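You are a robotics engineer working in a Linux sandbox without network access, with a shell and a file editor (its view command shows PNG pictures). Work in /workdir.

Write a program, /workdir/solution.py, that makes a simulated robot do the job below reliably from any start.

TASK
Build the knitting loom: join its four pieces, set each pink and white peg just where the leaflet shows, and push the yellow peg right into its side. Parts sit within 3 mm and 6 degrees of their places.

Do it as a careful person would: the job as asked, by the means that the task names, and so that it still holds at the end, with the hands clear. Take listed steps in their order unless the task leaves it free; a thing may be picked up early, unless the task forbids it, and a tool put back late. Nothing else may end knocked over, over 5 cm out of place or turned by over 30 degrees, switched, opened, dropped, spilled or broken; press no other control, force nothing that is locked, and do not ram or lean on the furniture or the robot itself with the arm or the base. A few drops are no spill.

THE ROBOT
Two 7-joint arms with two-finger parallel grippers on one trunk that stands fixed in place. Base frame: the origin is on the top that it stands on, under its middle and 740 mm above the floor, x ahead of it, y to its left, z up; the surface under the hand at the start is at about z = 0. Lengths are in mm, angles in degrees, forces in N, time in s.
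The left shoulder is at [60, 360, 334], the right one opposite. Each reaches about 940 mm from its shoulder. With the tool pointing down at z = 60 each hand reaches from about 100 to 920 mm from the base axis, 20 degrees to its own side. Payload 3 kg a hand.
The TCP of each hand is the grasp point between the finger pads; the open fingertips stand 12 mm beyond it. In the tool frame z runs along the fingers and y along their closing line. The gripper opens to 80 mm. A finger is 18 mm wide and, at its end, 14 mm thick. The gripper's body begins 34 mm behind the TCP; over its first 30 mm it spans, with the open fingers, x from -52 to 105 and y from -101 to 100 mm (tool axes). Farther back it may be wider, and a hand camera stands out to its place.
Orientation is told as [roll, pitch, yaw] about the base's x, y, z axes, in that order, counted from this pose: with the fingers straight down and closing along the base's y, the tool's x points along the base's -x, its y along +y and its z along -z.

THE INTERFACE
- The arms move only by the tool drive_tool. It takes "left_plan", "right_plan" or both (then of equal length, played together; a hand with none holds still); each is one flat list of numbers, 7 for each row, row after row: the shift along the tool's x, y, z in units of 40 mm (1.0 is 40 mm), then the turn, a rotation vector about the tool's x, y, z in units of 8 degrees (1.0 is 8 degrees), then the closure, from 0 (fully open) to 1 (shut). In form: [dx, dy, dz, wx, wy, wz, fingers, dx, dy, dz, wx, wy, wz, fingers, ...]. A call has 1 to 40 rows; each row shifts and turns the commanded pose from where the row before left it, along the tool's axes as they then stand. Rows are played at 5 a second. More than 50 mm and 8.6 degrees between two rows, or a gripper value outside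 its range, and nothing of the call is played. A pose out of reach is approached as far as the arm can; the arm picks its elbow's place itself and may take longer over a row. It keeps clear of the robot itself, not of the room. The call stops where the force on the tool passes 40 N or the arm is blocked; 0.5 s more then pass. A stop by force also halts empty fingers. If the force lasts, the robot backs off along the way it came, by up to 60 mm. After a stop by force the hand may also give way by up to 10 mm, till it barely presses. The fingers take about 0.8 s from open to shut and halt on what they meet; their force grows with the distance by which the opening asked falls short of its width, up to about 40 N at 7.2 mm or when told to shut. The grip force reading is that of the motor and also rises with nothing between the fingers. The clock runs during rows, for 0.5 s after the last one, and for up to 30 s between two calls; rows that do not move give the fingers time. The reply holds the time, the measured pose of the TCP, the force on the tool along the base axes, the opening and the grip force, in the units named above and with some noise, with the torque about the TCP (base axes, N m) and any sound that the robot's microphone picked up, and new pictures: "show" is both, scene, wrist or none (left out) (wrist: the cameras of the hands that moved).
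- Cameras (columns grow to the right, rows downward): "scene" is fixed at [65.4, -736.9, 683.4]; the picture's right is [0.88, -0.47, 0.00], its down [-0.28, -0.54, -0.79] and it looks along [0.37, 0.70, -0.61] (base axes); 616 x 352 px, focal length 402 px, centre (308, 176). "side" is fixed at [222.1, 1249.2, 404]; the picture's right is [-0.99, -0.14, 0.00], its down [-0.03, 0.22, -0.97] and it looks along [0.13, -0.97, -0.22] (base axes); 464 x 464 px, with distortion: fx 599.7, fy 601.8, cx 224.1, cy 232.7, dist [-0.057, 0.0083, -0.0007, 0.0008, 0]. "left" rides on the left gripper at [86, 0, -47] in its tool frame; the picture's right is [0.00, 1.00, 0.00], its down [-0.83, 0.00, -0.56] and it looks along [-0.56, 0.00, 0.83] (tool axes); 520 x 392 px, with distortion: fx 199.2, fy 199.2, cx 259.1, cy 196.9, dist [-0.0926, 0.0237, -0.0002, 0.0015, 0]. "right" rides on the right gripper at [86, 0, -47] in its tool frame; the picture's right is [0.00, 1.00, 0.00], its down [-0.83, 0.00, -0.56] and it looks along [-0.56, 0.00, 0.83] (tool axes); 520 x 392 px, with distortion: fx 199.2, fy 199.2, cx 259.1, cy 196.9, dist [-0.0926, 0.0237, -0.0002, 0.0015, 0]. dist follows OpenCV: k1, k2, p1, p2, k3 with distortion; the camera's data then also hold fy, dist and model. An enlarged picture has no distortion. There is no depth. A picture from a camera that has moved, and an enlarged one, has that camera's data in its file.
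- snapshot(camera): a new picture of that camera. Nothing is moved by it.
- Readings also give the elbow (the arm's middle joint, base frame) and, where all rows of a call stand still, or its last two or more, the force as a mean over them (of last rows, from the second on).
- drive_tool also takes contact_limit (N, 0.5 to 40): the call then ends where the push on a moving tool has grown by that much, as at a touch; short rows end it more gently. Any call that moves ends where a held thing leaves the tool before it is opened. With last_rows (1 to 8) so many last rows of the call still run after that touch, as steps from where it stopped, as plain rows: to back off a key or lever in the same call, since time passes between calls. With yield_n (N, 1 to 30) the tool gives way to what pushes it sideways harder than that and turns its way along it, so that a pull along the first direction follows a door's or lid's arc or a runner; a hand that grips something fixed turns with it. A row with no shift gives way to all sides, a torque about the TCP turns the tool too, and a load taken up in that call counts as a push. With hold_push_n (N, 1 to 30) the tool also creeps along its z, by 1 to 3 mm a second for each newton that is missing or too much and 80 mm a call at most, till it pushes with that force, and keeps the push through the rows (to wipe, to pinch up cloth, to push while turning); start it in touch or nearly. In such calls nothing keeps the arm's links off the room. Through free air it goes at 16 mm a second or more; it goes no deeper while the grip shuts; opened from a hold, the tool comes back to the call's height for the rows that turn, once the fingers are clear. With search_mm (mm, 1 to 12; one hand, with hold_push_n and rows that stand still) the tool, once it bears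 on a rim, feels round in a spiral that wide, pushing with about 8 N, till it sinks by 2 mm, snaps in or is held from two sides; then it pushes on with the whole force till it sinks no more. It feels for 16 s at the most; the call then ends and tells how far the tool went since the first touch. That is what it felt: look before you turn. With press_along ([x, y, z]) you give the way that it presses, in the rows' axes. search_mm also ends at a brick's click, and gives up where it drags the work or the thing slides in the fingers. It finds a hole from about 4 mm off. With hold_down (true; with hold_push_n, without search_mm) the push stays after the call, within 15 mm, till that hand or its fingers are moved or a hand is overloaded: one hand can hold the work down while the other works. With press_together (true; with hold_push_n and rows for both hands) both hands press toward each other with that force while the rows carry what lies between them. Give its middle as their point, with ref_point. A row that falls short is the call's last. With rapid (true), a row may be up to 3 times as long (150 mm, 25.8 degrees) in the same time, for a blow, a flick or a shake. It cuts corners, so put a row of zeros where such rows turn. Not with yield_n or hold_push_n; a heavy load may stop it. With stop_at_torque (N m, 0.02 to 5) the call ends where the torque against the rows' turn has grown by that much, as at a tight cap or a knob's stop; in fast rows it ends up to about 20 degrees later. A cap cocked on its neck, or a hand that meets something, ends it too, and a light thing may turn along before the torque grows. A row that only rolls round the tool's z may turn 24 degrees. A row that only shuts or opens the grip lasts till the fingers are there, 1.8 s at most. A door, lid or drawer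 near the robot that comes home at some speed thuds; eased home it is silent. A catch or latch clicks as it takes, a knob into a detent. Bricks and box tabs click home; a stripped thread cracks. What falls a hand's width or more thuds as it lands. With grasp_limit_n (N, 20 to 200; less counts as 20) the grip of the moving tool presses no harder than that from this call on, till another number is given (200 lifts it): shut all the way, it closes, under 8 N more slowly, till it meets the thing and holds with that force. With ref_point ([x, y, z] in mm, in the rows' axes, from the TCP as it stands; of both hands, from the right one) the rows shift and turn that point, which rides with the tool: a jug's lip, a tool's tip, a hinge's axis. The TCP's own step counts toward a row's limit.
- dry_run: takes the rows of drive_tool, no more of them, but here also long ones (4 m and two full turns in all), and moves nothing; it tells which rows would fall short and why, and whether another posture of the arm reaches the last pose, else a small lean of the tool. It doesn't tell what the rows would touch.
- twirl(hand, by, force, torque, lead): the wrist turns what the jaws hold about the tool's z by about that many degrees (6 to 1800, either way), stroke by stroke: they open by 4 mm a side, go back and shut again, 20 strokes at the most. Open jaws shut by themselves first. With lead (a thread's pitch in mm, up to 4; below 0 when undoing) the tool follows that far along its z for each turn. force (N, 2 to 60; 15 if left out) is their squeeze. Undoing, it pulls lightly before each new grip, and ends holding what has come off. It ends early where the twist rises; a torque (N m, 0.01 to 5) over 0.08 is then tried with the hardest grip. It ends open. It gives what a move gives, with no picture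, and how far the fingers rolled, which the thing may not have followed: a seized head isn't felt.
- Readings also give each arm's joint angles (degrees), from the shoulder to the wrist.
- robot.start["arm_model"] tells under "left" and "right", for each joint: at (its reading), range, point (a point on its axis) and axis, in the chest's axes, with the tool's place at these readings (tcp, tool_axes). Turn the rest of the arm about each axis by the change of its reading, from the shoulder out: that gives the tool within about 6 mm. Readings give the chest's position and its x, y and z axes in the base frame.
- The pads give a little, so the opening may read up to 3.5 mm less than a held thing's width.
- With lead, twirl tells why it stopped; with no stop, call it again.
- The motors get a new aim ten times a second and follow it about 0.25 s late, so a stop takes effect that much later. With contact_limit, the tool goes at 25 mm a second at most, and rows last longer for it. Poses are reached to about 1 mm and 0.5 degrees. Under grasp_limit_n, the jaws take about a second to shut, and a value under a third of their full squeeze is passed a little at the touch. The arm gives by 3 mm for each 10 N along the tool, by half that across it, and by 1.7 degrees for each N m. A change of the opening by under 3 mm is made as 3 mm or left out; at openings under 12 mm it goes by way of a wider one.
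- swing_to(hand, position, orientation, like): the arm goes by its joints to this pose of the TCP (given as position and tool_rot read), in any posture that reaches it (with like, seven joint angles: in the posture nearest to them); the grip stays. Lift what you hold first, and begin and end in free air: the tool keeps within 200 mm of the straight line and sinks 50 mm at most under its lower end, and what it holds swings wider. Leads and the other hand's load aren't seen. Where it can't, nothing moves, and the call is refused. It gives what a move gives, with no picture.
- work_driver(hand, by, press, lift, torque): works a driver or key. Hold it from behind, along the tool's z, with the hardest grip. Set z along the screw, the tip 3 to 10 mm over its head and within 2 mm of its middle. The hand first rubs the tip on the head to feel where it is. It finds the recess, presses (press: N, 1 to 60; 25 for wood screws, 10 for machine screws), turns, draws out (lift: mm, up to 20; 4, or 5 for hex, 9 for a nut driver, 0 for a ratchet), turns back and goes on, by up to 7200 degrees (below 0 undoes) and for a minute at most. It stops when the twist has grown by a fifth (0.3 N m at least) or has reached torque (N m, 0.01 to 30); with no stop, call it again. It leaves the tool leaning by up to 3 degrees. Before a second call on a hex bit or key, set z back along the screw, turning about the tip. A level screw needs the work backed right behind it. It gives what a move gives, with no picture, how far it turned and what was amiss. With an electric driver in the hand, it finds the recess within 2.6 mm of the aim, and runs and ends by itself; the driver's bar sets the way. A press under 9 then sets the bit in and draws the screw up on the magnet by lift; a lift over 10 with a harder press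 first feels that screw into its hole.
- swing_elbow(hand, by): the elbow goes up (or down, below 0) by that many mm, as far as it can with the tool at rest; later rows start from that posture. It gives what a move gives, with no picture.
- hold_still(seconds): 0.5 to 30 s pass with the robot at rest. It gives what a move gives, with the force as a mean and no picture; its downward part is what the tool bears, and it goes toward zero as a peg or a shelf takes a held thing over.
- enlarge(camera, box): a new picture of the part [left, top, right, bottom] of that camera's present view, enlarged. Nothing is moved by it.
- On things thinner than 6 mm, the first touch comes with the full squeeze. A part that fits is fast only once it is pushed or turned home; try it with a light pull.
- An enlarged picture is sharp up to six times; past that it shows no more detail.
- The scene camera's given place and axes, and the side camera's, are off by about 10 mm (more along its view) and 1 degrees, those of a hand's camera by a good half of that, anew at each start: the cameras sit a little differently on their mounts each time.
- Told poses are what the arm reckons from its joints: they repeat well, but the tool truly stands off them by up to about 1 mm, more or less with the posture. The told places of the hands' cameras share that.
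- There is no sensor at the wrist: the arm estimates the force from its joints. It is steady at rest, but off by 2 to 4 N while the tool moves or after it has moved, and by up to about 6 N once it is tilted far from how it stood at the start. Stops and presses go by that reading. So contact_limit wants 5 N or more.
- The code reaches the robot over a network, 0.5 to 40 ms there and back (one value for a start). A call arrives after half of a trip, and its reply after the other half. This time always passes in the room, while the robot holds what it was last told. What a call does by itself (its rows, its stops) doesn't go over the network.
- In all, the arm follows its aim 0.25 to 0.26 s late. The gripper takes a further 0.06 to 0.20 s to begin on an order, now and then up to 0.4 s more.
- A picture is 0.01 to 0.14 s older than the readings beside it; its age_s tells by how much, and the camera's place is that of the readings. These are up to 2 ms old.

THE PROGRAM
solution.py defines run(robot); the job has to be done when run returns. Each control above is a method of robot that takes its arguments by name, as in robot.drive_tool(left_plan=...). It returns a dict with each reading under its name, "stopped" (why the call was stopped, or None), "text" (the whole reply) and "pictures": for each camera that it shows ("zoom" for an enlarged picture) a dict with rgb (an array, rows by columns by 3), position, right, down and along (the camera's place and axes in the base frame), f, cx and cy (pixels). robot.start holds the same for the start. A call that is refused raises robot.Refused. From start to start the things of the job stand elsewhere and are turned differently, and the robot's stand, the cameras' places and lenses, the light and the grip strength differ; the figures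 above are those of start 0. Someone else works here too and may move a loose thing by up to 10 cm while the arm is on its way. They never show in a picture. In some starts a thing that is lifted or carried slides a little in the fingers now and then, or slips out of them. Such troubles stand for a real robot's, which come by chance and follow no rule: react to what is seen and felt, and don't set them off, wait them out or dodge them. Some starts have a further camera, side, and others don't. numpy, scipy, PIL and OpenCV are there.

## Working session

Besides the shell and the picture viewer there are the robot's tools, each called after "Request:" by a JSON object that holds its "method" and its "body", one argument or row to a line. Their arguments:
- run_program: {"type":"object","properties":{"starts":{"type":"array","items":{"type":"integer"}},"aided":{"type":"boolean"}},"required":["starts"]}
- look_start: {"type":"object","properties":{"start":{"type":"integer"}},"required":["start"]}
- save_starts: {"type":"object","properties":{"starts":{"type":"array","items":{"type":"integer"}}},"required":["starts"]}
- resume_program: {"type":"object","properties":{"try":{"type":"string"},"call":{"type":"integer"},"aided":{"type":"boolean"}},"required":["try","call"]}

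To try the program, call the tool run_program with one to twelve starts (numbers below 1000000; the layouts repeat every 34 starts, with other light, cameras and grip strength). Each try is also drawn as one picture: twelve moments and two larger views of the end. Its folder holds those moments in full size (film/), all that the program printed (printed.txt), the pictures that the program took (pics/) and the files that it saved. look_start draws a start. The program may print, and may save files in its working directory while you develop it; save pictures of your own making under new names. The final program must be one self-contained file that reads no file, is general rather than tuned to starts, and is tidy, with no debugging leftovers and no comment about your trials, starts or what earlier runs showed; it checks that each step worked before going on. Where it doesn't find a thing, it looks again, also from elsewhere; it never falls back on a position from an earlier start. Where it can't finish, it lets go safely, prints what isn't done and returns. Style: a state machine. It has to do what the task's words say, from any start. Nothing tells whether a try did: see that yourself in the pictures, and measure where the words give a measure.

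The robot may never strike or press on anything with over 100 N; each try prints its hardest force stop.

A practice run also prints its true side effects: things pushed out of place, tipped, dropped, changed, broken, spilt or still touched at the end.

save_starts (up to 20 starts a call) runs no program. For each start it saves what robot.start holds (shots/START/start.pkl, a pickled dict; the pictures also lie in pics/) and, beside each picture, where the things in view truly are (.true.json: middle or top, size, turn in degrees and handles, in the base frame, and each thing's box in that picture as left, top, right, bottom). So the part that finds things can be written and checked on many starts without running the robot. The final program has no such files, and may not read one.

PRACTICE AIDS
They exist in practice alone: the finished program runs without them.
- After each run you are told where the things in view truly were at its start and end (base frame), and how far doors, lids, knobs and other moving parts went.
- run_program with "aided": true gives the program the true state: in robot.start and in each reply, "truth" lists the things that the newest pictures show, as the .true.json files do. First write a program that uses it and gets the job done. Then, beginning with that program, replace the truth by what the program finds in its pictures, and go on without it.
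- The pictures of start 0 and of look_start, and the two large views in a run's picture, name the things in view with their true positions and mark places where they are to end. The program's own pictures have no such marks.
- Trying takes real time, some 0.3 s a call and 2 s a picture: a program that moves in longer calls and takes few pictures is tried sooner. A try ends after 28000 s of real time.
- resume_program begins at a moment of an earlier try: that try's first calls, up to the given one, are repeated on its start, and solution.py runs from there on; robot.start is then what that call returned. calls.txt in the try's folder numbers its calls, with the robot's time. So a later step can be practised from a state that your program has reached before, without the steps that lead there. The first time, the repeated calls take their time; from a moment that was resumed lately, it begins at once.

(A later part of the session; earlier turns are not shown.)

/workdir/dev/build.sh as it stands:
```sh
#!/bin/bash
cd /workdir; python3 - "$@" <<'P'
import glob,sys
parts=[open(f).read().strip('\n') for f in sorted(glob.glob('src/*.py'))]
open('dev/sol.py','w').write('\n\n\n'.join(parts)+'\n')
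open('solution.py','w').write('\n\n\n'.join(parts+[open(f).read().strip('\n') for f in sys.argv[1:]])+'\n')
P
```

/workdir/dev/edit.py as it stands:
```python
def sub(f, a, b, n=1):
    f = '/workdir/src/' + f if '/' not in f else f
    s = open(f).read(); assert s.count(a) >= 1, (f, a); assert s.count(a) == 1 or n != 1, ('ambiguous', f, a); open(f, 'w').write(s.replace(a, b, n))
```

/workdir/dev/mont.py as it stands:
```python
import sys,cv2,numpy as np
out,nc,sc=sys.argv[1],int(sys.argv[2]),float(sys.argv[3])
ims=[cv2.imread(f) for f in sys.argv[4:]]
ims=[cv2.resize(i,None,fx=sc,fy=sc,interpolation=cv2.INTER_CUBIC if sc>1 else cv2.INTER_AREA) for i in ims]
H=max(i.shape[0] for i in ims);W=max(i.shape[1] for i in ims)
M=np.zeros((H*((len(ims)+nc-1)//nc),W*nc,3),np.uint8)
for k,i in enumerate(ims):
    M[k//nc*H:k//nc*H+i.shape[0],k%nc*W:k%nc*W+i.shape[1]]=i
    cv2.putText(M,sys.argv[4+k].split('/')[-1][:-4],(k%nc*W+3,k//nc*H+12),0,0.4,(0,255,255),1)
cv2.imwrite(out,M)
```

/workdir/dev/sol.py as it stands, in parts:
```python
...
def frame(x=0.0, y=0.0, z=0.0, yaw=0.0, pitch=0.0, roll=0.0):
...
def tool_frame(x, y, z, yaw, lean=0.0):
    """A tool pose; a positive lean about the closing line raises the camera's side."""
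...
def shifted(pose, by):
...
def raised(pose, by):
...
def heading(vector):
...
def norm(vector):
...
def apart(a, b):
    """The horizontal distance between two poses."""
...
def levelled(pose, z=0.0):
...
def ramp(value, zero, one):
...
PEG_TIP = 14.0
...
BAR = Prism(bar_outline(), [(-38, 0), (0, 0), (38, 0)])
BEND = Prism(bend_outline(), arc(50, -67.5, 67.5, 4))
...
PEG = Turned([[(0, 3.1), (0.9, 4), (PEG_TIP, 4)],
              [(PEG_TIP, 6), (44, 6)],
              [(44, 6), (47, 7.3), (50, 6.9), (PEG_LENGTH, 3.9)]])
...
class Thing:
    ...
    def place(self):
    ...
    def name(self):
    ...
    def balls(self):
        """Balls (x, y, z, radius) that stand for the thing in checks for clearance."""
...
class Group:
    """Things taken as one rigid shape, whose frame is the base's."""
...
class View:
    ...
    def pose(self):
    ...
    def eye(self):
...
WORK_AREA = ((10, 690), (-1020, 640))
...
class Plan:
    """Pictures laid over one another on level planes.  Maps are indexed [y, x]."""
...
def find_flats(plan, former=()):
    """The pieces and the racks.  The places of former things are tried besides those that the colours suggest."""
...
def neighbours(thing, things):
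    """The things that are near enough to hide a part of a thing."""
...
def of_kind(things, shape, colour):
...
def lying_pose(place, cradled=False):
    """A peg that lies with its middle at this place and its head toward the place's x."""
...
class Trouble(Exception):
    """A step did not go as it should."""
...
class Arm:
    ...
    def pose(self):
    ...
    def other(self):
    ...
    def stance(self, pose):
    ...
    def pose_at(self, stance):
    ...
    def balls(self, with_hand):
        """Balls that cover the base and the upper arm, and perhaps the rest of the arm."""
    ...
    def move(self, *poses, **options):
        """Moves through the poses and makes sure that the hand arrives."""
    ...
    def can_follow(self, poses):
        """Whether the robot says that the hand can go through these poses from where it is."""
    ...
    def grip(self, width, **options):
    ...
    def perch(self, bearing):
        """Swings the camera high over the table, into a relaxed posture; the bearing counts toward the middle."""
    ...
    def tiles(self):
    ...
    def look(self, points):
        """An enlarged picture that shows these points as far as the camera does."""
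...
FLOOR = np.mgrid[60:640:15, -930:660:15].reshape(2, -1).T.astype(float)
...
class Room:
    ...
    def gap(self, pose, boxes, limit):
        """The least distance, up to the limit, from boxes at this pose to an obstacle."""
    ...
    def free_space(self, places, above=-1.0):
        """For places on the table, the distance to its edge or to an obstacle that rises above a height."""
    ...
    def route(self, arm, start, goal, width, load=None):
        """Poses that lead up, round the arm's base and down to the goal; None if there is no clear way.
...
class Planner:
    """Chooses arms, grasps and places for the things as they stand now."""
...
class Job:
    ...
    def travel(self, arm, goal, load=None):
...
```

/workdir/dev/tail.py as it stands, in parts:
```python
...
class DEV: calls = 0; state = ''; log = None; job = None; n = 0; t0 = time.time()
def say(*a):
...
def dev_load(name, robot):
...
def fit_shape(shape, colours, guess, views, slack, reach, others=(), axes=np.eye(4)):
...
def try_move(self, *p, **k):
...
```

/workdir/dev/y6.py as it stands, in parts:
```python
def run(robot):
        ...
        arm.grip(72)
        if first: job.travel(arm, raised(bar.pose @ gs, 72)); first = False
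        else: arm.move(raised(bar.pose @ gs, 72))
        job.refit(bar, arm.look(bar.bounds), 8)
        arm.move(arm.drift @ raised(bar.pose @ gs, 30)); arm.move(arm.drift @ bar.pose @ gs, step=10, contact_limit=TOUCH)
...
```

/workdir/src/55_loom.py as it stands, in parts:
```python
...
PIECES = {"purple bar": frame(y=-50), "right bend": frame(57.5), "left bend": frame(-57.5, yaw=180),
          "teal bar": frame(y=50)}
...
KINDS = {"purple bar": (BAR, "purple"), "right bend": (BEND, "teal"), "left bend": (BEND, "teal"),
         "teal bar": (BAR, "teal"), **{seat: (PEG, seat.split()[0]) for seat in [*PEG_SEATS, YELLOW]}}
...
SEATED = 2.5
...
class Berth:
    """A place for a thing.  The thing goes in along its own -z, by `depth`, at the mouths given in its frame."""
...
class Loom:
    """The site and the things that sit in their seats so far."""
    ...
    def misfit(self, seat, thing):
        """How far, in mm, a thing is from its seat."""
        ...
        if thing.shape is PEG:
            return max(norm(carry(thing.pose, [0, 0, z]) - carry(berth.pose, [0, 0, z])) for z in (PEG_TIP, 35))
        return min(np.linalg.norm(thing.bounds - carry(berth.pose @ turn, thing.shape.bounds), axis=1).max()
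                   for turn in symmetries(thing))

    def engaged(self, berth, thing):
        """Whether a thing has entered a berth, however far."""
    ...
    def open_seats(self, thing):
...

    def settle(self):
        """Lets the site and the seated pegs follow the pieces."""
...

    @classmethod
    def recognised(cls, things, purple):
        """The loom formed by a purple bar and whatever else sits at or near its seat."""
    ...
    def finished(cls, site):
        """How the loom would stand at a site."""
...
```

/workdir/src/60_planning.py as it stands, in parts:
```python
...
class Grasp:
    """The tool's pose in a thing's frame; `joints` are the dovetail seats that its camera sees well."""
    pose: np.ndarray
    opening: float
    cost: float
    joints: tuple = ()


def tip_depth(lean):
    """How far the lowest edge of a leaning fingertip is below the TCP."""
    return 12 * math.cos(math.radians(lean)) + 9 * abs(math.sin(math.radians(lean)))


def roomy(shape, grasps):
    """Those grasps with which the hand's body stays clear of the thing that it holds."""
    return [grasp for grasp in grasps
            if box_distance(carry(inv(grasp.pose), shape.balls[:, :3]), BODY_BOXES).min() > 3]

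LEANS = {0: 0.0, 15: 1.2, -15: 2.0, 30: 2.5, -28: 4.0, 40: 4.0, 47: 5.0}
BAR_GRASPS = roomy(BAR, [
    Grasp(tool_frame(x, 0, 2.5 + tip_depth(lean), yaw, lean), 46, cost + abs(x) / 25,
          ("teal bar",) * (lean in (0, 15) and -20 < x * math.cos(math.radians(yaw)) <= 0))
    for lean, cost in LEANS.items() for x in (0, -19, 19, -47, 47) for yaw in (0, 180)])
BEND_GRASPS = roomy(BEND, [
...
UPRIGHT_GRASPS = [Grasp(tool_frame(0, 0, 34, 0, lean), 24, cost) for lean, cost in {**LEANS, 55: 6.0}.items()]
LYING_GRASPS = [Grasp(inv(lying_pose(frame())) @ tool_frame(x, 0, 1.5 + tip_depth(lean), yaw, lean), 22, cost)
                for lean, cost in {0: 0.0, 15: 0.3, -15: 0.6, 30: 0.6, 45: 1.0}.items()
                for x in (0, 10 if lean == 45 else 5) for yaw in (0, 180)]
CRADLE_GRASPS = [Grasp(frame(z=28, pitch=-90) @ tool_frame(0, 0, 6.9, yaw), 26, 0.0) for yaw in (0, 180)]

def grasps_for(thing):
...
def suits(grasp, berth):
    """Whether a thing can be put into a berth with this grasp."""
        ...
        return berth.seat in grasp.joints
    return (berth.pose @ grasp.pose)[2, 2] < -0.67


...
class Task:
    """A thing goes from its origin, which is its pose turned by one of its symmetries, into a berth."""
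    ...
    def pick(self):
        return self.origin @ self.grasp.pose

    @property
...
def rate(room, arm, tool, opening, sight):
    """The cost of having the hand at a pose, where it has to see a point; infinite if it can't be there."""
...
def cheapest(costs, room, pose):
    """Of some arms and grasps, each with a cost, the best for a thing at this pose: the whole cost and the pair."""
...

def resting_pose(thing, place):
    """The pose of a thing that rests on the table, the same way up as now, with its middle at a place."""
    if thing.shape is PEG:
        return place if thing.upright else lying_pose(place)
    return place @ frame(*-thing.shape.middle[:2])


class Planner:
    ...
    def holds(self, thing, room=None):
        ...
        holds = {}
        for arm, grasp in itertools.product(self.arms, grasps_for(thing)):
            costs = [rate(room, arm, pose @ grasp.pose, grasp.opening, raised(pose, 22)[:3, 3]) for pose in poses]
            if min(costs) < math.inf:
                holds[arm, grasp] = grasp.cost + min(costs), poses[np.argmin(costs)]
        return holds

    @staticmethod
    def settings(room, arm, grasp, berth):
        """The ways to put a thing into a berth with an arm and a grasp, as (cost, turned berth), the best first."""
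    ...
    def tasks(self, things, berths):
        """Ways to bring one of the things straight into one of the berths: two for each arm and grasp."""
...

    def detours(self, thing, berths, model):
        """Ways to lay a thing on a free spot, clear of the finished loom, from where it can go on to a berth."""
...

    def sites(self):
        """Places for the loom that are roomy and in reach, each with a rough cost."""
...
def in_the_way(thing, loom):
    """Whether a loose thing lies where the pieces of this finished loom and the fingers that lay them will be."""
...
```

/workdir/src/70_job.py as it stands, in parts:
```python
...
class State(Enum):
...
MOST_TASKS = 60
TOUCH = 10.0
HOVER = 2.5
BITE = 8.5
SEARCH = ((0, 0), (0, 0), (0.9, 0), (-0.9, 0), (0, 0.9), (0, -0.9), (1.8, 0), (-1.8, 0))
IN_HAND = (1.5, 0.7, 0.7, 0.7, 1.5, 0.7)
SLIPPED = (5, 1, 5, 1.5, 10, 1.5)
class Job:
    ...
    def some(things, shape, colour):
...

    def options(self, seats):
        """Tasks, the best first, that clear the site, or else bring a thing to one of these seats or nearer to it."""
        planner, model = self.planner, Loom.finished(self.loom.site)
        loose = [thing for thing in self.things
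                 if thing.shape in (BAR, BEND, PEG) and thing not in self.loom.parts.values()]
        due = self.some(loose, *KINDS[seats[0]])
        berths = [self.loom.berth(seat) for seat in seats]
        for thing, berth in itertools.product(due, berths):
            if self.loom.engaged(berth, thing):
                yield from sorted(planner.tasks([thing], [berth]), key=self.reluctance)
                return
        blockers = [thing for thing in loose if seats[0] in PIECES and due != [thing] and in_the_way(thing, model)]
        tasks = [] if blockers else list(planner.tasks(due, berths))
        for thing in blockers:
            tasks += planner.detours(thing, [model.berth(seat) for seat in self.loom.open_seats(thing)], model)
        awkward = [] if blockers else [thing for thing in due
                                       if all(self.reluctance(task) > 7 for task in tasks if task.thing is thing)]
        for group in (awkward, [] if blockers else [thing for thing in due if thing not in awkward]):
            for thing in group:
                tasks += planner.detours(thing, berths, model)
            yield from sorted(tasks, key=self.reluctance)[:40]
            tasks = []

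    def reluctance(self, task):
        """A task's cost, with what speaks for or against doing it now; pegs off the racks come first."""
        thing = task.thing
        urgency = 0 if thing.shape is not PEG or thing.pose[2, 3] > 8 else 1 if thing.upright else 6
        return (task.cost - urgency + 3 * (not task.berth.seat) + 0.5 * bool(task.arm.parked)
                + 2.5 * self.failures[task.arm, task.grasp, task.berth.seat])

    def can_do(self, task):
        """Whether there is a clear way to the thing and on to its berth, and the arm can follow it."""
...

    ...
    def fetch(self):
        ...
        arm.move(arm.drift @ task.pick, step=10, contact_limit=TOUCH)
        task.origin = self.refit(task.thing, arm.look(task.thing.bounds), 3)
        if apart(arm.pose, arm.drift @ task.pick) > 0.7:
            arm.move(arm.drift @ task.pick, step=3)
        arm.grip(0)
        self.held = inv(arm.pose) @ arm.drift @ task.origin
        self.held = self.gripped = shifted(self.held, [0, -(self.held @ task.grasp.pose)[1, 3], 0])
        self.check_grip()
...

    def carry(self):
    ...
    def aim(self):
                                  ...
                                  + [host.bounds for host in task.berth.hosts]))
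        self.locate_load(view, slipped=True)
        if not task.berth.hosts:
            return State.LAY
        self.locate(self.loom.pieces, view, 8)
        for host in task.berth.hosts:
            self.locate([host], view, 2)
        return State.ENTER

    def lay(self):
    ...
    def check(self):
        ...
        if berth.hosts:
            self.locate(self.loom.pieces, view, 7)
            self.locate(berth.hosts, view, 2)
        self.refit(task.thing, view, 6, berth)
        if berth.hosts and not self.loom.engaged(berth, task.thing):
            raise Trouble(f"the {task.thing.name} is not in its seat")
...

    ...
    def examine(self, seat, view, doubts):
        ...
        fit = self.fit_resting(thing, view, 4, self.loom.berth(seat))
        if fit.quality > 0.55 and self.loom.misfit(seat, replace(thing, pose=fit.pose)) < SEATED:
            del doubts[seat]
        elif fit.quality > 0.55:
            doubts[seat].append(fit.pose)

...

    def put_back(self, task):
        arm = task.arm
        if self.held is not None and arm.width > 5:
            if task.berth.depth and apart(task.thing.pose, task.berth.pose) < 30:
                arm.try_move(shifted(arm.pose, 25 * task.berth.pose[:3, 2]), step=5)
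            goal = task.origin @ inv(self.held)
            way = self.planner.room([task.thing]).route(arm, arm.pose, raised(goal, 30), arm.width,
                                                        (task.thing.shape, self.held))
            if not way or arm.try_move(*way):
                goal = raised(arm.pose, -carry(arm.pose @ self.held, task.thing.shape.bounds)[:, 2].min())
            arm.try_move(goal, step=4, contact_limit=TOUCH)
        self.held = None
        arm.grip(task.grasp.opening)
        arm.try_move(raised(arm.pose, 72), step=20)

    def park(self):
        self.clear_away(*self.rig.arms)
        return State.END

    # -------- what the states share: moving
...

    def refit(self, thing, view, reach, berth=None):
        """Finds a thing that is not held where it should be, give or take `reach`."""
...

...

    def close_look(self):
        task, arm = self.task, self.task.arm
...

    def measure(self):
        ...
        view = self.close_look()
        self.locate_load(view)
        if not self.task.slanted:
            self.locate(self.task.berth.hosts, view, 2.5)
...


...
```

Request:
{"method": "resume_program", "body": {
  "try": "030_start4",
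  "call": 53
}}

```text
start 4: the program crashed; ended at 38 s after 3 calls; force stops 0; side effects: none; picture: runs/031_start4/film.png
truly, at the start (base frame, mm): knitting loom bar middle [187.0, -614.0, 11.0], turned 130.0 degrees; knitting loom bar middle [365.0, -541.0, 11.0], turned -15.0 degrees; knitting loom bend middle [345.0, -335.0, 11.0], turned -142.0 degrees; knitting loom bend middle [354.0, -676.0, 11.0], turned 7.0 degrees; loom peg middle [114.0, -220.0, 26.0], turned 128.0 degrees; loom peg middle [288.0, -180.0, 36.0], turned -103.0 degrees; loom peg middle [341.0, -147.0, 36.0], turned -103.0 degrees; loom peg middle [330.0, -190.0, 36.0], turned -103.0 degrees; loom peg middle [383.0, -157.0, 36.0], turned -103.0 degrees; loom peg middle [373.0, -200.0, 36.0], turned -103.0 degrees; loom peg middle [426.0, -168.0, 36.0], turned -103.0 degrees; loom peg middle [283.0, -843.0, 36.0], turned -78.0 degrees; loom peg middle [159.0, -793.0, 26.0], turned -92.0 degrees; loom peg middle [326.0, -834.0, 36.0], turned -78.0 degrees; loom peg middle [336.0, -877.0, 36.0], turned -78.0 degrees; loom peg middle [369.0, -825.0, 36.0], turned -78.0 degrees
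truly, at the end (base frame, mm): knitting loom bar middle [187.0, -614.0, 11.0], turned 130.0 degrees; knitting loom bar middle [330.0, -547.0, 11.0], turned -11.0 degrees; knitting loom bend middle [345.0, -335.0, 11.0], turned -142.0 degrees; knitting loom bend middle [354.0, -676.0, 11.0], turned 7.0 degrees; loom peg middle [288.0, -180.0, 36.0], turned -103.0 degrees; loom peg middle [341.0, -147.0, 36.0], turned -103.0 degrees; loom peg middle [330.0, -190.0, 36.0], turned -103.0 degrees; loom peg middle [383.0, -157.0, 36.0], turned -103.0 degrees; loom peg middle [373.0, -200.0, 36.0], turned -103.0 degrees; loom peg middle [426.0, -168.0, 36.0], turned -103.0 degrees; loom peg middle [283.0, -843.0, 36.0], turned -78.0 degrees; loom peg middle [159.0, -793.0, 26.0], turned -92.0 degrees; loom peg middle [326.0, -834.0, 36.0], turned -78.0 degrees; loom peg middle [336.0, -877.0, 36.0], turned -78.0 degrees; loom peg middle [369.0, -825.0, 36.0], turned -78.0 degrees; loom peg middle [379.0, -868.0, 36.0], turned -78.0 degrees
[ 363.99 -541.58   11.  ] -14.937370413713609
Traceback (most recent call last):
  File "solution.py", line 2259, in run
    job.refit(bar, arm.look(bar.bounds), 8)
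    ~~~~~~~~~^^^^^^^^^^^^^^^^^^^^^^^^^^^^^^
  File "solution.py", line 2100, in refit
    raise Trouble(f"the {thing.name} is not where it was")
<run_path>.Trouble: the teal bar is not where it was
```

```bash
cd /workdir && python3 - <<'E'
import sys; sys.path.insert(0,'dev')
from edit import sub
sub('/workdir/dev/y6.py', "        if first: job.travel(arm, raised(bar.pose @ gs, 72)); first = False\n        else: arm.move(raised(bar.pose @ gs, 72))\n", "        if first: job.travel(arm, raised(bar.pose @ gs, 72)); first = False; bar.pose = frame(330,-547,0,-11)\n        arm.move(raised(bar.pose @ gs, 72))\n")
E
bash dev/build.sh dev/tail.py dev/y6.py
```

```text
(no output)
```

Request:
{"method": "resume_program", "body": {
  "try": "030_start4",
  "call": 53
}}

```text
start 4: the program crashed; ended at 39 s after 4 calls; force stops 0; side effects: none; picture: runs/032_start4/film.png
truly, at the start (base frame, mm): knitting loom bar middle [187.0, -614.0, 11.0], turned 130.0 degrees; knitting loom bar middle [365.0, -541.0, 11.0], turned -15.0 degrees; knitting loom bend middle [345.0, -335.0, 11.0], turned -142.0 degrees; knitting loom bend middle [354.0, -676.0, 11.0], turned 7.0 degrees; loom peg middle [114.0, -220.0, 26.0], turned 128.0 degrees; loom peg middle [288.0, -180.0, 36.0], turned -103.0 degrees; loom peg middle [341.0, -147.0, 36.0], turned -103.0 degrees; loom peg middle [330.0, -190.0, 36.0], turned -103.0 degrees; loom peg middle [383.0, -157.0, 36.0], turned -103.0 degrees; loom peg middle [373.0, -200.0, 36.0], turned -103.0 degrees; loom peg middle [426.0, -168.0, 36.0], turned -103.0 degrees; loom peg middle [283.0, -843.0, 36.0], turned -78.0 degrees; loom peg middle [159.0, -793.0, 26.0], turned -92.0 degrees; loom peg middle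 [326.0, -834.0, 36.0], turned -78.0 degrees; loom peg middle [336.0, -877.0, 36.0], turned -78.0 degrees; loom peg middle [369.0, -825.0, 36.0], turned -78.0 degrees
truly, at the end (base frame, mm): knitting loom bar middle [187.0, -614.0, 11.0], turned 130.0 degrees; knitting loom bar middle [298.0, -554.0, 11.0], turned -5.0 degrees; knitting loom bend middle [345.0, -335.0, 11.0], turned -142.0 degrees; knitting loom bend middle [354.0, -676.0, 11.0], turned 7.0 degrees; loom peg middle [114.0, -220.0, 26.0], turned 128.0 degrees; loom peg middle [288.0, -180.0, 36.0], turned -103.0 degrees; loom peg middle [341.0, -147.0, 36.0], turned -103.0 degrees; loom peg middle [330.0, -190.0, 36.0], turned -103.0 degrees; loom peg middle [383.0, -157.0, 36.0], turned -103.0 degrees; loom peg middle [373.0, -200.0, 36.0], turned -103.0 degrees; loom peg middle [426.0, -168.0, 36.0], turned -103.0 degrees; loom peg middle [283.0, -843.0, 36.0], turned -78.0 degrees; loom peg middle [159.0, -793.0, 26.0], turned -92.0 degrees; loom peg middle [326.0, -834.0, 36.0], turned -78.0 degrees; loom peg middle [336.0, -877.0, 36.0], turned -78.0 degrees; loom peg middle [369.0, -825.0, 36.0], turned -78.0 degrees
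[ 363.99 -541.58   11.  ] -14.937370413713609
Traceback (most recent call last):
  File "solution.py", line 2259, in run
    job.refit(bar, arm.look(bar.bounds), 8)
    ~~~~~~~~~^^^^^^^^^^^^^^^^^^^^^^^^^^^^^^
  File "solution.py", line 2100, in refit
    raise Trouble(f"the {thing.name} is not where it was")
<run_path>.Trouble: the teal bar is not where it was
```

```bash
cd /workdir; python3 - <<'E'
import sys; sys.path.insert(0,'dev')
from edit import sub
sub('/workdir/dev/y6.py', "first = False; bar.pose = frame(330,-547,0,-11)\n", """first = False; arm.move(raised(arm.pose, 100)); robot.hold_still(seconds=4); bar.pose = of_kind(find_flats(Plan(arm.tiles(), WORK_AREA)), BAR, 'teal')[0].pose; bar.pose = bar.pose @ frame(yaw=180 * (bar.pose[0,0] < 0)); print(bar.place)\n""")
E
bash dev/build.sh dev/tail.py dev/y6.py
```

```text
(no output)
```

Request:
{"method": "resume_program", "body": {
  "try": "030_start4",
  "call": 53
}}

```text
start 4: the program crashed; ended at 147 s after 108 calls; force stops 0; side effects: none; picture: runs/033_start4/film.png
truly, at the start (base frame, mm): knitting loom bar middle [187.0, -614.0, 11.0], turned 130.0 degrees; knitting loom bar middle [365.0, -541.0, 11.0], turned -15.0 degrees; knitting loom bend middle [345.0, -335.0, 11.0], turned -142.0 degrees; knitting loom bend middle [354.0, -676.0, 11.0], turned 7.0 degrees; loom peg middle [114.0, -220.0, 26.0], turned 128.0 degrees; loom peg middle [288.0, -180.0, 36.0], turned -103.0 degrees; loom peg middle [341.0, -147.0, 36.0], turned -103.0 degrees; loom peg middle [330.0, -190.0, 36.0], turned -103.0 degrees; loom peg middle [383.0, -157.0, 36.0], turned -103.0 degrees; loom peg middle [373.0, -200.0, 36.0], turned -103.0 degrees; loom peg middle [426.0,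 -168.0, 36.0], turned -103.0 degrees; loom peg middle [283.0, -843.0, 36.0], turned -78.0 degrees; loom peg middle [159.0, -793.0, 26.0], turned -92.0 degrees; loom peg middle [326.0, -834.0, 36.0], turned -78.0 degrees; loom peg middle [336.0, -877.0, 36.0], turned -78.0 degrees; loom peg middle [369.0, -825.0, 36.0], turned -78.0 degrees
truly, at the end (base frame, mm): knitting loom bar middle [186.0, -613.0, 11.0], turned 130.0 degrees; knitting loom bar middle [293.0, -557.0, 11.0], turned -9.0 degrees; knitting loom bend middle [345.0, -335.0, 11.0], turned -142.0 degrees; knitting loom bend middle [354.0, -676.0, 11.0], turned 7.0 degrees; loom peg middle [114.0, -220.0, 26.0], turned 128.0 degrees; loom peg middle [288.0, -180.0, 36.0], turned -103.0 degrees; loom peg middle [341.0, -147.0, 36.0], turned -103.0 degrees; loom peg middle [330.0, -190.0, 36.0], turned -103.0 degrees; loom peg middle [383.0, -157.0, 36.0], turned -103.0 degrees; loom peg middle [373.0, -200.0, 36.0], turned -103.0 degrees; loom peg middle [426.0, -168.0, 36.0], turned -103.0 degrees; loom peg middle [283.0, -843.0, 36.0], turned -78.0 degrees; loom peg middle [159.0, -793.0, 26.0], turned -92.0 degrees; loom peg middle [326.0, -834.0, 36.0], turned -78.0 degrees; loom peg middle [336.0, -877.0, 36.0], turned -78.0 degrees; loom peg middle [369.0, -825.0, 36.0], turned -78.0 degrees
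[ 363.99 -541.58   11.  ] -14.937370413713609
[ 297.55 -555.03   11.  ]
0 0 20 w 30.2 30.2 [ 1.2 -1.8  1.1] q 0.99 [-1.03 -0.8   0.    0.    0.   18.62]
0 0 -30 w 30.2 30.2 [ 1.8 -1.3  1.1] q 0.98 [  1.37  -0.82   0.     0.     0.   -29.2 ]
0 0 40 w 29.9 29.9 [ 0.9 -1.9  3. ] q 0.99 [-0.34 -0.25  0.    0.    0.   38.64]
47 0 -30 w 31.0 31.0 [ 0.5 -2.3  0.2] q 0.99 [ -6.91   2.55   0.     0.     0.   -22.98]
47 0 30 w 30.2 30.2 [-1.9 -1.1  1.8] q 0.51 [ 0.59 -0.42  0.    0.    0.   25.56]
-47 30 -30 w 29.9 29.9 [ 0.  -1.7 -0.1] q 0.99 [ -5.33   2.73   0.     0.     0.   -30.22]
-47 30 30 w 30.2 30.2 [-2.1 -1.  -0.4] q 0.99 [ 8.41  3.88  0.    0.    0.   25.26]
0 40 -30 w 29.9 29.9 [ 0.  -1.7  2.1] q 0.98 [ -3.05   2.35   0.     0.     0.   -30.11]
Traceback (most recent call last):
  File "solution.py", line 2260, in run
    arm.move(arm.drift @ raised(bar.pose @ gs, 30)); arm.move(arm.drift @ bar.pose @ gs, step=10, contact_limit=TOUCH)
                                                     ~~~~~~~~^^^^^^^^^^^^^^^^^^^^^^^^^^^^^^^^^^^^^^^^^^^^^^^^^^^^^^^^^
  File "solution.py", line 1087, in move
    raise Trouble(f"the {self.name} hand did not arrive: {stopped or 'out of reach'}")
<run_path>.Trouble: the right hand did not arrive: stopped in row 4 (right hand): the force on the tool changed by as much as was asked; the commanded pose now lies on the row's line, as far along as the tool got
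```

```bash
cd /workdir && python3 dev/mont.py /tmp/m.jpg 4 0.7 runs/033_start4/s_*.jpg
```

```text
(no output)
```

View /tmp/m.jpg

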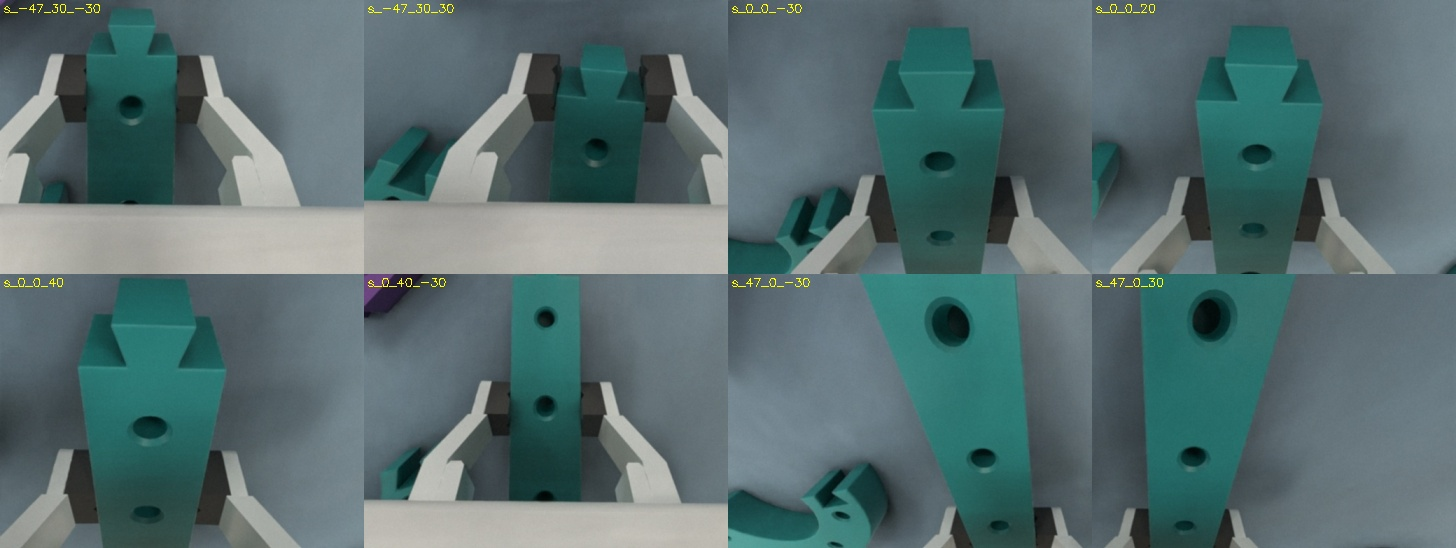

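```bash
cd /workdir; python3 - <<'E'
import sys; sys.path.insert(0,'dev')
from edit import sub
P='60_planning.py'
sub(P, '''    """The tool's pose in a thing's frame; `joints` are the dovetail seats that its camera sees well."""
    pose: np.ndarray
    opening: float
    cost: float
    joints: tuple = ()
''', '''    """The tool's pose in a thing's frame; `joints` are the dovetail seats that its camera sees well.

    With a skew the fingers come down turned about the vertical, and swing the thing square as they shut.
    """
    pose: np.ndarray
    opening: float
    cost: float
    joints: tuple = ()
    skew: float = 0.0

    def on(self, pose):
        """The tool's pose for taking a thing that has this pose."""
        tool = pose @ self.pose
        return shifted(frame(yaw=self.skew) @ shifted(tool, -tool[:3, 3]), tool[:3, 3])
''')
sub(P, '''LEANS = {''', '''def with_skews(shape, grasps):
    """The grasps, followed by skewed forms of those that are near the thing's middle."""
    return grasps + [Grasp(grasp.pose, grasp.opening + 0.65 * abs(skew), grasp.cost + 2 + abs(skew) / 15, (), skew)
                     for grasp in grasps if norm(grasp.pose[:3, 3] - shape.middle) < 21 for skew in (-45, -28, 28, 45)]


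LEANS = {''')
sub(P, "BAR_GRASPS = roomy(BAR, [", "BAR_GRASPS = with_skews(BAR, roomy(BAR, [")
sub(P, "for x in (0, -19, 19, -47, 47) for yaw in (0, 180)])", "for x in (0, -19, 19, -45, 45) for yaw in (0, 180)]))")
s=open('src/'+P).read()
a=s.index('LYING_GRASPS = '); b=s.index('CRADLE_GRASPS = ')
s=s[:a]+'''LYING_GRASPS = with_skews(PEG, [
    Grasp(inv(lying_pose(frame())) @ tool_frame(x, 0, 1.5 + tip_depth(lean), yaw, lean), 22, cost)
    for lean, cost in {0: 0.0, 15: 0.3, -15: 0.6, 30: 0.6, 48: 1.0}.items()
    for x in (0, 10 if lean == 48 else 5) for yaw in (0, 180)])
'''+s[b:]
open('src/'+P,'w').write(s)
sub(P, '''    return (berth.pose @ grasp.pose)[2, 2] < -0.67''', '''    return not grasp.skew and (berth.pose @ grasp.pose)[2, 2] < -0.55''')
sub(P, "        return self.origin @ self.grasp.pose\n", "        return self.grasp.on(self.origin)\n")
sub(P, '''def resting_pose(thing, place):
    """The pose of a thing that rests on the table, the same way up as now, with its middle at a place."""
    if thing.shape is PEG:
        return place if thing.upright else lying_pose(place)
    return place @ frame(*-thing.shape.middle[:2])
''', '''def postures(thing):
    """The poses in which a thing may be put down on the table, with its middle over the origin."""
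    if thing.shape is not PEG:
        return [frame(*-thing.shape.middle[:2])]
    return [frame()] * (thing.colour != "yellow") + [lying_pose(frame())] * (not thing.upright)
''')
sub(P, '''        for arm, grasp in itertools.product(self.arms, grasps_for(thing)):
            costs = [rate(room, arm, pose @ grasp.pose, grasp.opening, raised(pose, 22)[:3, 3]) for pose in poses]
            if min(costs) < math.inf:
                holds[arm, grasp] = grasp.cost + min(costs), poses[np.argmin(costs)]
        return holds
''', '''        for grasp, arm in itertools.product(grasps_for(thing), self.arms):
            if grasp.skew and any(cost < 5 and not other.skew for (_, other), (cost, _) in holds.items()):
                break
            costs = [rate(room, arm, grasp.on(pose), grasp.opening, raised(pose, 22)[:3, 3]) for pose in poses]
            swung = grasp.on(thing.pose) @ inv(grasp.pose)
            if min(costs) < math.inf and not (grasp.skew and room.gap(swung, [thing.shape.box], 5) < 5):
                holds[arm, grasp] = grasp.cost + min(costs), poses[np.argmin(costs)]
        return holds
''')
s=open('src/'+P).read()
a=s.index('    def detours(self'); b=s.index('    def sites(self')
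s=s[:a]+'''    def onward(self, thing, berths):
        """For the arms and grasps that can bring a thing to one of the berths, or stand it up, what that costs."""
        room = self.room([thing] + [other for other in self.things if {thing.shape, other.shape} <= {BAR, BEND}])
        costs = {}
        for arm, grasp in itertools.product(self.arms, grasps_for(thing)):
            ways = [cost for berth in berths for cost, _ in self.settings(room, arm, grasp, berth)[:1]]
            ways += [8.0] * (len(postures(thing)) > 1 and suits(grasp, Berth("", [], frame())))
            if ways:
                costs[arm, grasp] = grasp.cost + min(ways)
        return costs

    def detours(self, thing, berths, model):
        """Ways to put a thing on a free spot, clear of the finished loom, from where it can go on to a berth."""
        room, holds = self.room([thing], model.pieces), self.holds(thing)
        for posture in postures(thing):
            first = {hold: cost for hold, (cost, _) in holds.items() if (posture @ hold[1].pose)[2, 2] < -0.55}
            second = self.onward(replace(thing, pose=posture), berths) if first else {}
            for spot, cost in self.free_spots(room, thing, first, second) if second else []:
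                for yaw in range(0, 360, 30):
                    pose = frame(*spot, 0, yaw) @ posture
                    if room.gap(pose, [thing.shape.box], 15) >= 15 and not in_the_way(replace(thing, pose=pose), model):
                        (there, hold), (further, _) = cheapest(first, room, pose), cheapest(second, room, pose)
                        if there + further < math.inf:
                            yield Task(thing, holds[hold][1], Berth("", [], pose), *hold, cost + there + further)

    @staticmethod
    def free_spots(room, thing, *legs):
        """A few roomy spots for a thing, each with a cost, that an arm of each leg of its way reaches with ease."""
        space = np.minimum(room.free_space(FLOOR), room.free_space(FLOOR, 40) - 30)
        strain = np.max([np.min([np.abs(np.linalg.norm(FLOOR - arm.base[:2], axis=1) - 500)
                                 for arm in {arm for arm, _ in leg}], axis=0) for leg in legs], axis=0)
        needed = 40 if thing.shape is PEG else 55
        costs = (3 * ramp(space, needed + 60, needed) + 3 * ramp(strain, 120, 300)
                 + np.linalg.norm(FLOOR - thing.place[:2], axis=1) / 600)
        costs[(space < needed) | (strain > 290)] = math.inf
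        for _ in range(6):
            if costs.min() < math.inf:
                spot = FLOOR[costs.argmin()]
                yield spot, costs.min()
                costs[np.linalg.norm(FLOOR - spot, axis=1) < 80] = math.inf

'''+s[b:]
open('src/'+P,'w').write(s)

J='70_job.py'
s=open('src/'+J).read()
a=s.index('    def options(self'); b=s.index('    def can_do(self')
s=s[:a]+'''    def options(self, seats):
        """Tasks, the best first, that clear the site, or else bring a thing to one of these seats or nearer to it."""
        planner, model = self.planner, Loom.finished(self.loom.site)
        loose = [thing for thing in self.things
                 if thing.shape in (BAR, BEND, PEG) and thing not in self.loom.parts.values()]
        due = self.some(loose, *KINDS[seats[0]])
        berths = [self.loom.berth(seat) for seat in seats]
        for thing, berth in itertools.product(due, berths):
            if self.loom.engaged(berth, thing):
                yield from self.best(planner.tasks([thing], [berth]))
        for thing in loose:
            if seats[0] in PIECES and due != [thing] and in_the_way(thing, model):
                own = [model.berth(seat) for seat in self.loom.open_seats(thing)]
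                yield from self.best(planner.detours(thing, own, model))
        direct = self.best(planner.tasks(due, berths))
        easy = [task for task in direct if self.reluctance(task) < EASY]
        yield from easy
        yield from self.best(direct[len(easy):] + [task for thing in due for task in planner.detours(thing, berths, model)])

    def best(self, tasks):
        return sorted(tasks, key=self.reluctance)[:30]

    def reluctance(self, task):
        """A task's cost, with what speaks for or against it now; lying pegs go first, while most seats are free."""
        thing = task.thing
        urgency = 0 if thing.shape is not PEG or thing.pose[2, 3] > 8 else 1 if thing.upright else 4
        return (task.cost - urgency + 3 * (not task.berth.seat) + 0.5 * bool(task.arm.parked)
                + 2.5 * self.failures[task.arm, task.grasp, task.berth.seat])

'''+s[b:]
open('src/'+J,'w').write(s)
sub(J, "TOUCH = 10.0\n", "EASY = 5.0\nTOUCH = 10.0\n")
sub(J, '''        task.origin = self.refit(task.thing, arm.look(task.thing.bounds), 3)
''', '''        task.origin = self.refit(task.thing, arm.look(task.thing.bounds), 3, least=FAIR_IN_SHADE)
''')
sub(J, '''        self.held = inv(arm.pose) @ arm.drift @ task.origin
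''', '''        self.held = inv(arm.pose) @ arm.drift @ task.pick @ inv(task.grasp.pose)
''')
sub(J, "IN_HAND = (", "FAIR, FAIR_IN_SHADE = 0.55, 0.3\nIN_HAND = (")
sub(J, '''        self.locate_load(view, slipped=True)
        if not task.berth.hosts:
            return State.LAY
        self.locate(self.loom.pieces, view, 8)
        for host in task.berth.hosts:
            self.locate([host], view, 2)
        return State.ENTER
''', '''        if not self.locate_load(view, SLIPPED, 9, FAIR_IN_SHADE):
            raise Trouble(f"the {task.thing.name} is not seen in the hand")
        if not task.berth.hosts:
            return State.LAY
        self.locate_loom(view, task.berth.hosts)
        return State.ENTER
''')
sub(J, '''            self.locate(self.loom.pieces, view, 7)
            self.locate(berth.hosts, view, 2)
        self.refit''', '''            self.locate_loom(view, berth.hosts)
        self.refit''')
sub(J, '''                self.locate(self.loom.pieces, view, 7)
                for piece in self.loom.pieces:
                    self.locate([piece], view, 2)
''', '''                self.locate_loom(view)
''')
sub(J, '''        if fit.quality > 0.55 and self.loom.misfit(seat, replace(thing, pose=fit.pose)) < SEATED:
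            del doubts[seat]
        elif fit.quality > 0.55:''', '''        if fit.quality > FAIR and self.loom.misfit(seat, replace(thing, pose=fit.pose)) < SEATED:
            del doubts[seat]
        elif fit.quality > FAIR:''')
s=open('src/'+J).read()
a=s.index('    def put_back(self'); b=s.index('    def park(self')
s=s[:a]+'''    def put_back(self, task):
        """Takes the held thing back to where it came from, unless it is in its berth by now, and lets go."""
        arm, thing, berth = task.arm, task.thing, task.berth
        if self.held is not None and arm.width > 5:
            thing.pose = inv(arm.drift) @ arm.pose @ self.held
            if not self.loom.engaged(berth, thing):
                if berth.hosts and apart(thing.pose, berth.pose) < 30:
                    arm.try_move(shifted(arm.pose, 20 * berth.pose[:3, 2]), step=5)
                goal = task.pick @ inv(self.held @ task.grasp.pose)
                way = self.planner.room([thing]).route(arm, arm.pose, raised(goal, 30), arm.width,
                                                       (thing.shape, self.held))
                if not way or arm.try_move(*way):
                    goal = raised(arm.pose, -carry(arm.pose @ self.held, thing.shape.bounds)[:, 2].min())
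                arm.try_move(goal, step=4, contact_limit=TOUCH)
        self.held = None
        arm.grip(task.grasp.opening)
        arm.try_move(raised(arm.pose, 72), step=20)

'''+s[b:]
a=s.index('    def refit(self'); b=s.index('    def close_look(self')
s=s[:a]+'''    def refit(self, thing, view, reach, berth=None, least=FAIR):
        """Finds a thing that is not held where it should be, give or take `reach`."""
        fit = self.fit_resting(thing, view, reach, berth)
        if fit.quality < least:
            raise Trouble(f"the {thing.name} is not where it was")
        thing.pose = fit.pose if thing.shape is PEG else levelled(fit.pose)
        return thing.pose

    def locate_loom(self, view, hosts=()):
        """Finds the loom as a whole, and then some of its pieces one by one."""
        self.loom.square_up()
        if not self.locate(self.loom.pieces, view, 8):
            raise Trouble("the loom is not where it was")
        for host in hosts:
            self.locate([host], view, 2)

    def locate(self, pieces, view, reach):
        """Finds some of the loom's pieces, as one body; tells whether they were seen."""
        group = Group([replace(piece, pose=levelled(piece.pose)) for piece in pieces])
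        others = [thing for thing in self.things if thing not in pieces
                  and any(neighbours(piece, [thing]) for piece in pieces)]
        slack = (reach / 2, reach / 2, 0.7, 0.4, 0.4, reach / 2)
        fit = fit_shape(group, {piece.colour for piece in pieces}, np.eye(4), [view], slack, reach, others)
        if fit.quality > 0.4:
            for piece, level in zip(pieces, group.things):
                piece.pose = fit.pose @ level.pose
            self.loom.settle()
        return fit.quality > 0.4

    def locate_load(self, view, slack, reach, least):
        """Finds the held thing in the fingers; tells whether it was seen.

        Its pose at gripping stays the guess for later pictures, unless it has clearly slipped.
        """
        thing = self.task.thing
        thing.pose = view.tool @ self.held
        fit = fit_shape(thing.shape, [thing.colour], view.tool @ self.gripped, [view], slack, reach,
                        neighbours(thing, self.loom.parts.values()), view.tool)
        if fit.quality > least:
            thing.pose, self.held = fit.pose, inv(view.tool) @ fit.pose
        if np.abs(carry(self.held, thing.shape.bounds) - carry(self.gripped, thing.shape.bounds)).max() > 2.5:
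            self.gripped = self.held
        return fit.quality > least

'''+s[b:]
open('src/'+J,'w').write(s)
sub(J, '''        self.locate_load(view)
        if not self''', '''        if not self.locate_load(view, IN_HAND, 2, FAIR):
            self.locate_load(view, SLIPPED, 7, FAIR)
        if not self''')

L='55_loom.py'
sub(L, '''            return max(norm(carry(thing.pose, [0, 0, z]) - carry(berth.pose, [0, 0, z])) for z in (PEG_TIP, 35))
''', '''            axis = np.outer([PEG_TIP, 35], [0, 0, 1])
            misses = carry(inv(berth.pose) @ thing.pose, axis) - axis
            return max(misses[:, 2].max(), np.linalg.norm(misses, axis=1).max() / 1.5)
''')
sub(L, '''    @classmethod
    def recognised(''', '''    def square_up(self):
        """Once the ring is closed its pieces can only lie as drawn: puts them so, about their common middle."""
        if len(self.pieces) == len(PIECES):
            places = np.array([piece.pose[:3, 3] for piece in self.pieces])
            drawn = np.array([offset[:3, 3] for offset in PIECES.values()])
            yaw = heading([(drawn * places).sum(), np.cross(drawn, places)[:, 2].sum()])
            for seat, offset in PIECES.items():
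                self.parts[seat].pose = frame(*places.mean(0)[:2], 0, yaw) @ offset
            self.settle()

    @classmethod
    def recognised(''')
E
bash dev/build.sh dev/tail.py; python3 dev/z2.py | tr ';' '\n' | awk '/^[0-9]+ /{n=$1} /!!!/{print n": "$0}'
```

```text
2:  bend [ 102. -533.] r178 n10 c4.6 !!!
3: 3 bar [ 209. -313.] r156 n1 c8.6 !!!
6:  peg [ 211. -453.] r177 n3 c4.1 !!!
7:  peg [ 187. -381.] r129 n3 c8.1 !!!
9: 9 bar [ 213. -254.] r186 n41 c5.5 !!!
9:  bar [ 219. -402.] r164 n4 c5.9 !!!
10:  bar [ 244. -369.] r184 n17 c5.7 !!!
10:  bend [ 101. -570.] r214 n17 c4.1 !!!
11:  peg [ 126. -509.] r163 n3 c5.0 !!!
12:  bar [ 287. -504.] r269 n10 c4.6 !!!
14:  bar [ 239. -461.] r206 n9 c7.9 !!!
16:  bend [ 152. -483.] r154 n4 c5.5 !!!
18:  peg [ 196. -462.] r170 n3 c5.0 !!!
20: 20 bar [ 249. -455.] r212 n4 c4.3 !!!
21:  bend [ 134. -540.] r195 n9 c4.1 !!!
23: 23 bend [  87. -513.] r155 n4 c6.6 !!!
23:  peg [ 121. -224.] r149 n2 c4.7 !!!
28:  peg [ 148. -254.] r138 n5 c4.1 !!!
29:  peg [ 162. -455.] r139 n2 c6.0 !!!
31:  peg [ 234. -435.] r189 n5 c4.0 !!!
33:  peg [ 202. -429.] r158 n3 c5.2 !!!
```

```bash
cd /workdir && cat > dev/y7.py <<'E'
def run(robot):
    import sys, re; sys.path.insert(0,'/workdir'); from tr import truth
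    DEV.log = open('log.txt', 'w'); DEV.state='x'
    job, DEV.calls, state = dev_load('/workdir/runs/030_start4/st0053_choose.pkl', robot); job.rig.readings.update(robot.start)
    R, L = job.rig.arms
    cl = job.clutter; cl.balls = cl.balls[:1]*0+[900,0,0,1]
    R.perch(-100); far = True
    for arm in (L, R):
      if arm is R: R.perch(-45)
      for i in range(34):
        things=[]
        for t in truth(i):
            x,y,z=t['centre']
            if 'bar' in t['name']: things.append(Thing(BAR,'purple',frame(x,y,0,t['yaw'])))
            elif 'bend' in t['name']: things.append(Thing(BEND,'teal',frame(x,y,0,t['yaw'])@frame(*-BEND.middle[:2])))
            elif t['name']=='loom peg' and t['tilt']<40: things.append(Thing(PEG,'pink',frame(x,y,z-26)))
        pl=Planner(job.rig.arms,cl,things)
        for t in things:
            if norm(t.place[:2]-[60,-360])<200 or t.place[0]<150 and t.place[1]>-360 or (t.shape is not PEG and norm(t.place[:2]-[60,-360])<240):
                h=sorted(pl.holds(t).items(), key=lambda kv: kv[1][0]); res=[]
                for (a,g),(c,o) in [x for x in h[:5] if x[0][0] is arm][:4]:
                    pick=g.on(o); held=inv(g.pose)
                    there=pl.room().route(arm, arm.pose, raised(pick,72), g.opening)
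                    st=arm.stance(pick); st[:3]=[-arm.side*30,480,150]
                    on=pl.room([t]).route(arm,pick,arm.pose_at(st),g.opening,(t.shape,held))
                    r='r1' if not there else 'r2' if not on else 'ok' if arm.can_follow([*there,pick,*on]) else 'DRY'
                    res.append(f'c{c:.1f} L{arm.stance(pick)[4]:.0f} y{arm.stance(pick)[3]:.0f}{" s" if g.skew else ""} {r}')
                    if r=='ok': break
                if res and not (len(res)==1 and res[0].endswith('ok')): print(i, t.name.split()[1], t.place[:2].round(), arm.name[0], '|'.join(res)); say('^', i, t.name)
E
bash dev/build.sh dev/tail.py dev/y7.py
```

```text
(no output)
```

Request:
{"method": "resume_program", "body": {
  "try": "030_start4",
  "call": 53
}}

```text
start 4: the program ran to its end; ended at 49 s after 100 calls; force stops 0; side effects: none; picture: runs/034_start4/film.png
truly, at the start (base frame, mm): knitting loom bar middle [187.0, -614.0, 11.0], turned 130.0 degrees; knitting loom bar middle [365.0, -541.0, 11.0], turned -15.0 degrees; knitting loom bend middle [345.0, -335.0, 11.0], turned -142.0 degrees; knitting loom bend middle [354.0, -676.0, 11.0], turned 7.0 degrees; loom peg middle [114.0, -220.0, 26.0], turned 128.0 degrees; loom peg middle [288.0, -180.0, 36.0], turned -103.0 degrees; loom peg middle [341.0, -147.0, 36.0], turned -103.0 degrees; loom peg middle [330.0, -190.0, 36.0], turned -103.0 degrees; loom peg middle [383.0, -157.0, 36.0], turned -103.0 degrees; loom peg middle [373.0, -200.0, 36.0], turned -103.0 degrees; loom peg middle [426.0, -168.0, 36.0], turned -103.0 degrees; loom peg middle [283.0, -843.0, 36.0], turned -78.0 degrees; loom peg middle [159.0, -793.0, 26.0], turned -92.0 degrees; loom peg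 middle [326.0, -834.0, 36.0], turned -78.0 degrees; loom peg middle [336.0, -877.0, 36.0], turned -78.0 degrees; loom peg middle [369.0, -825.0, 36.0], turned -78.0 degrees
truly, at the end (base frame, mm): knitting loom bar middle [187.0, -614.0, 11.0], turned 130.0 degrees; knitting loom bar middle [365.0, -541.0, 11.0], turned -15.0 degrees; knitting loom bend middle [345.0, -335.0, 11.0], turned -142.0 degrees; knitting loom bend middle [354.0, -676.0, 11.0], turned 7.0 degrees; loom peg middle [114.0, -220.0, 26.0], turned 128.0 degrees; loom peg middle [288.0, -180.0, 36.0], turned -103.0 degrees; loom peg middle [341.0, -147.0, 36.0], turned -103.0 degrees; loom peg middle [330.0, -190.0, 36.0], turned -103.0 degrees; loom peg middle [383.0, -157.0, 36.0], turned -103.0 degrees; loom peg middle [373.0, -200.0, 36.0], turned -103.0 degrees; loom peg middle [426.0, -168.0, 36.0], turned -103.0 degrees; loom peg middle [283.0, -843.0, 36.0], turned -78.0 degrees; loom peg middle [159.0, -793.0, 26.0], turned -92.0 degrees; loom peg middle [326.0, -834.0, 36.0], turned -78.0 degrees; loom peg middle [336.0, -877.0, 36.0], turned -78.0 degrees; loom peg middle [369.0, -825.0, 36.0], turned -78.0 degrees
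0 peg [ 250. -349.] l c0.1 L-0 y-75 DRY|c2.1 L-15 y-60 ok
3 bar [ 209. -313.] l c8.5 L30 y46 s r1|c13.1 L-15 y-117 s ok
7 peg [ 187. -381.] l c8.0 L-28 y-100 DRY|c11.3 L55 y95 DRY
10 bar [ 244. -369.] l c5.6 L-0 y-71 s DRY|c5.9 L-0 y-72 s DRY|c6.1 L-15 y-54 s ok
28 peg [ 212. -304.] l c0.4 L-0 y-88 DRY|c2.1 L-15 y-73 ok
30 bend [ 283. -412.] l c1.2 L-0 y46 DRY|c1.7 L-0 y30 r1|c2.0 L-0 y-119 DRY|c2.1 L-15 y15 r1
31 peg [ 234. -435.] l c8.9 L-28 y-57 DRY
31 peg [ 208. -285.] l c0.2 L-0 y-73 DRY|c2.1 L-15 y-73 ok
32 peg [ 216. -332.] l c1.5 L-0 y-88 DRY|c2.1 L-15 y-73 ok
33 peg [ 225. -385.] l c1.4 L-0 y-102 r1|c2.1 L-15 y-72 DRY|c4.1 L-28 y-72 DRY
7 peg [ 187. -381.] r c8.9 L55 y-36 DRY
```

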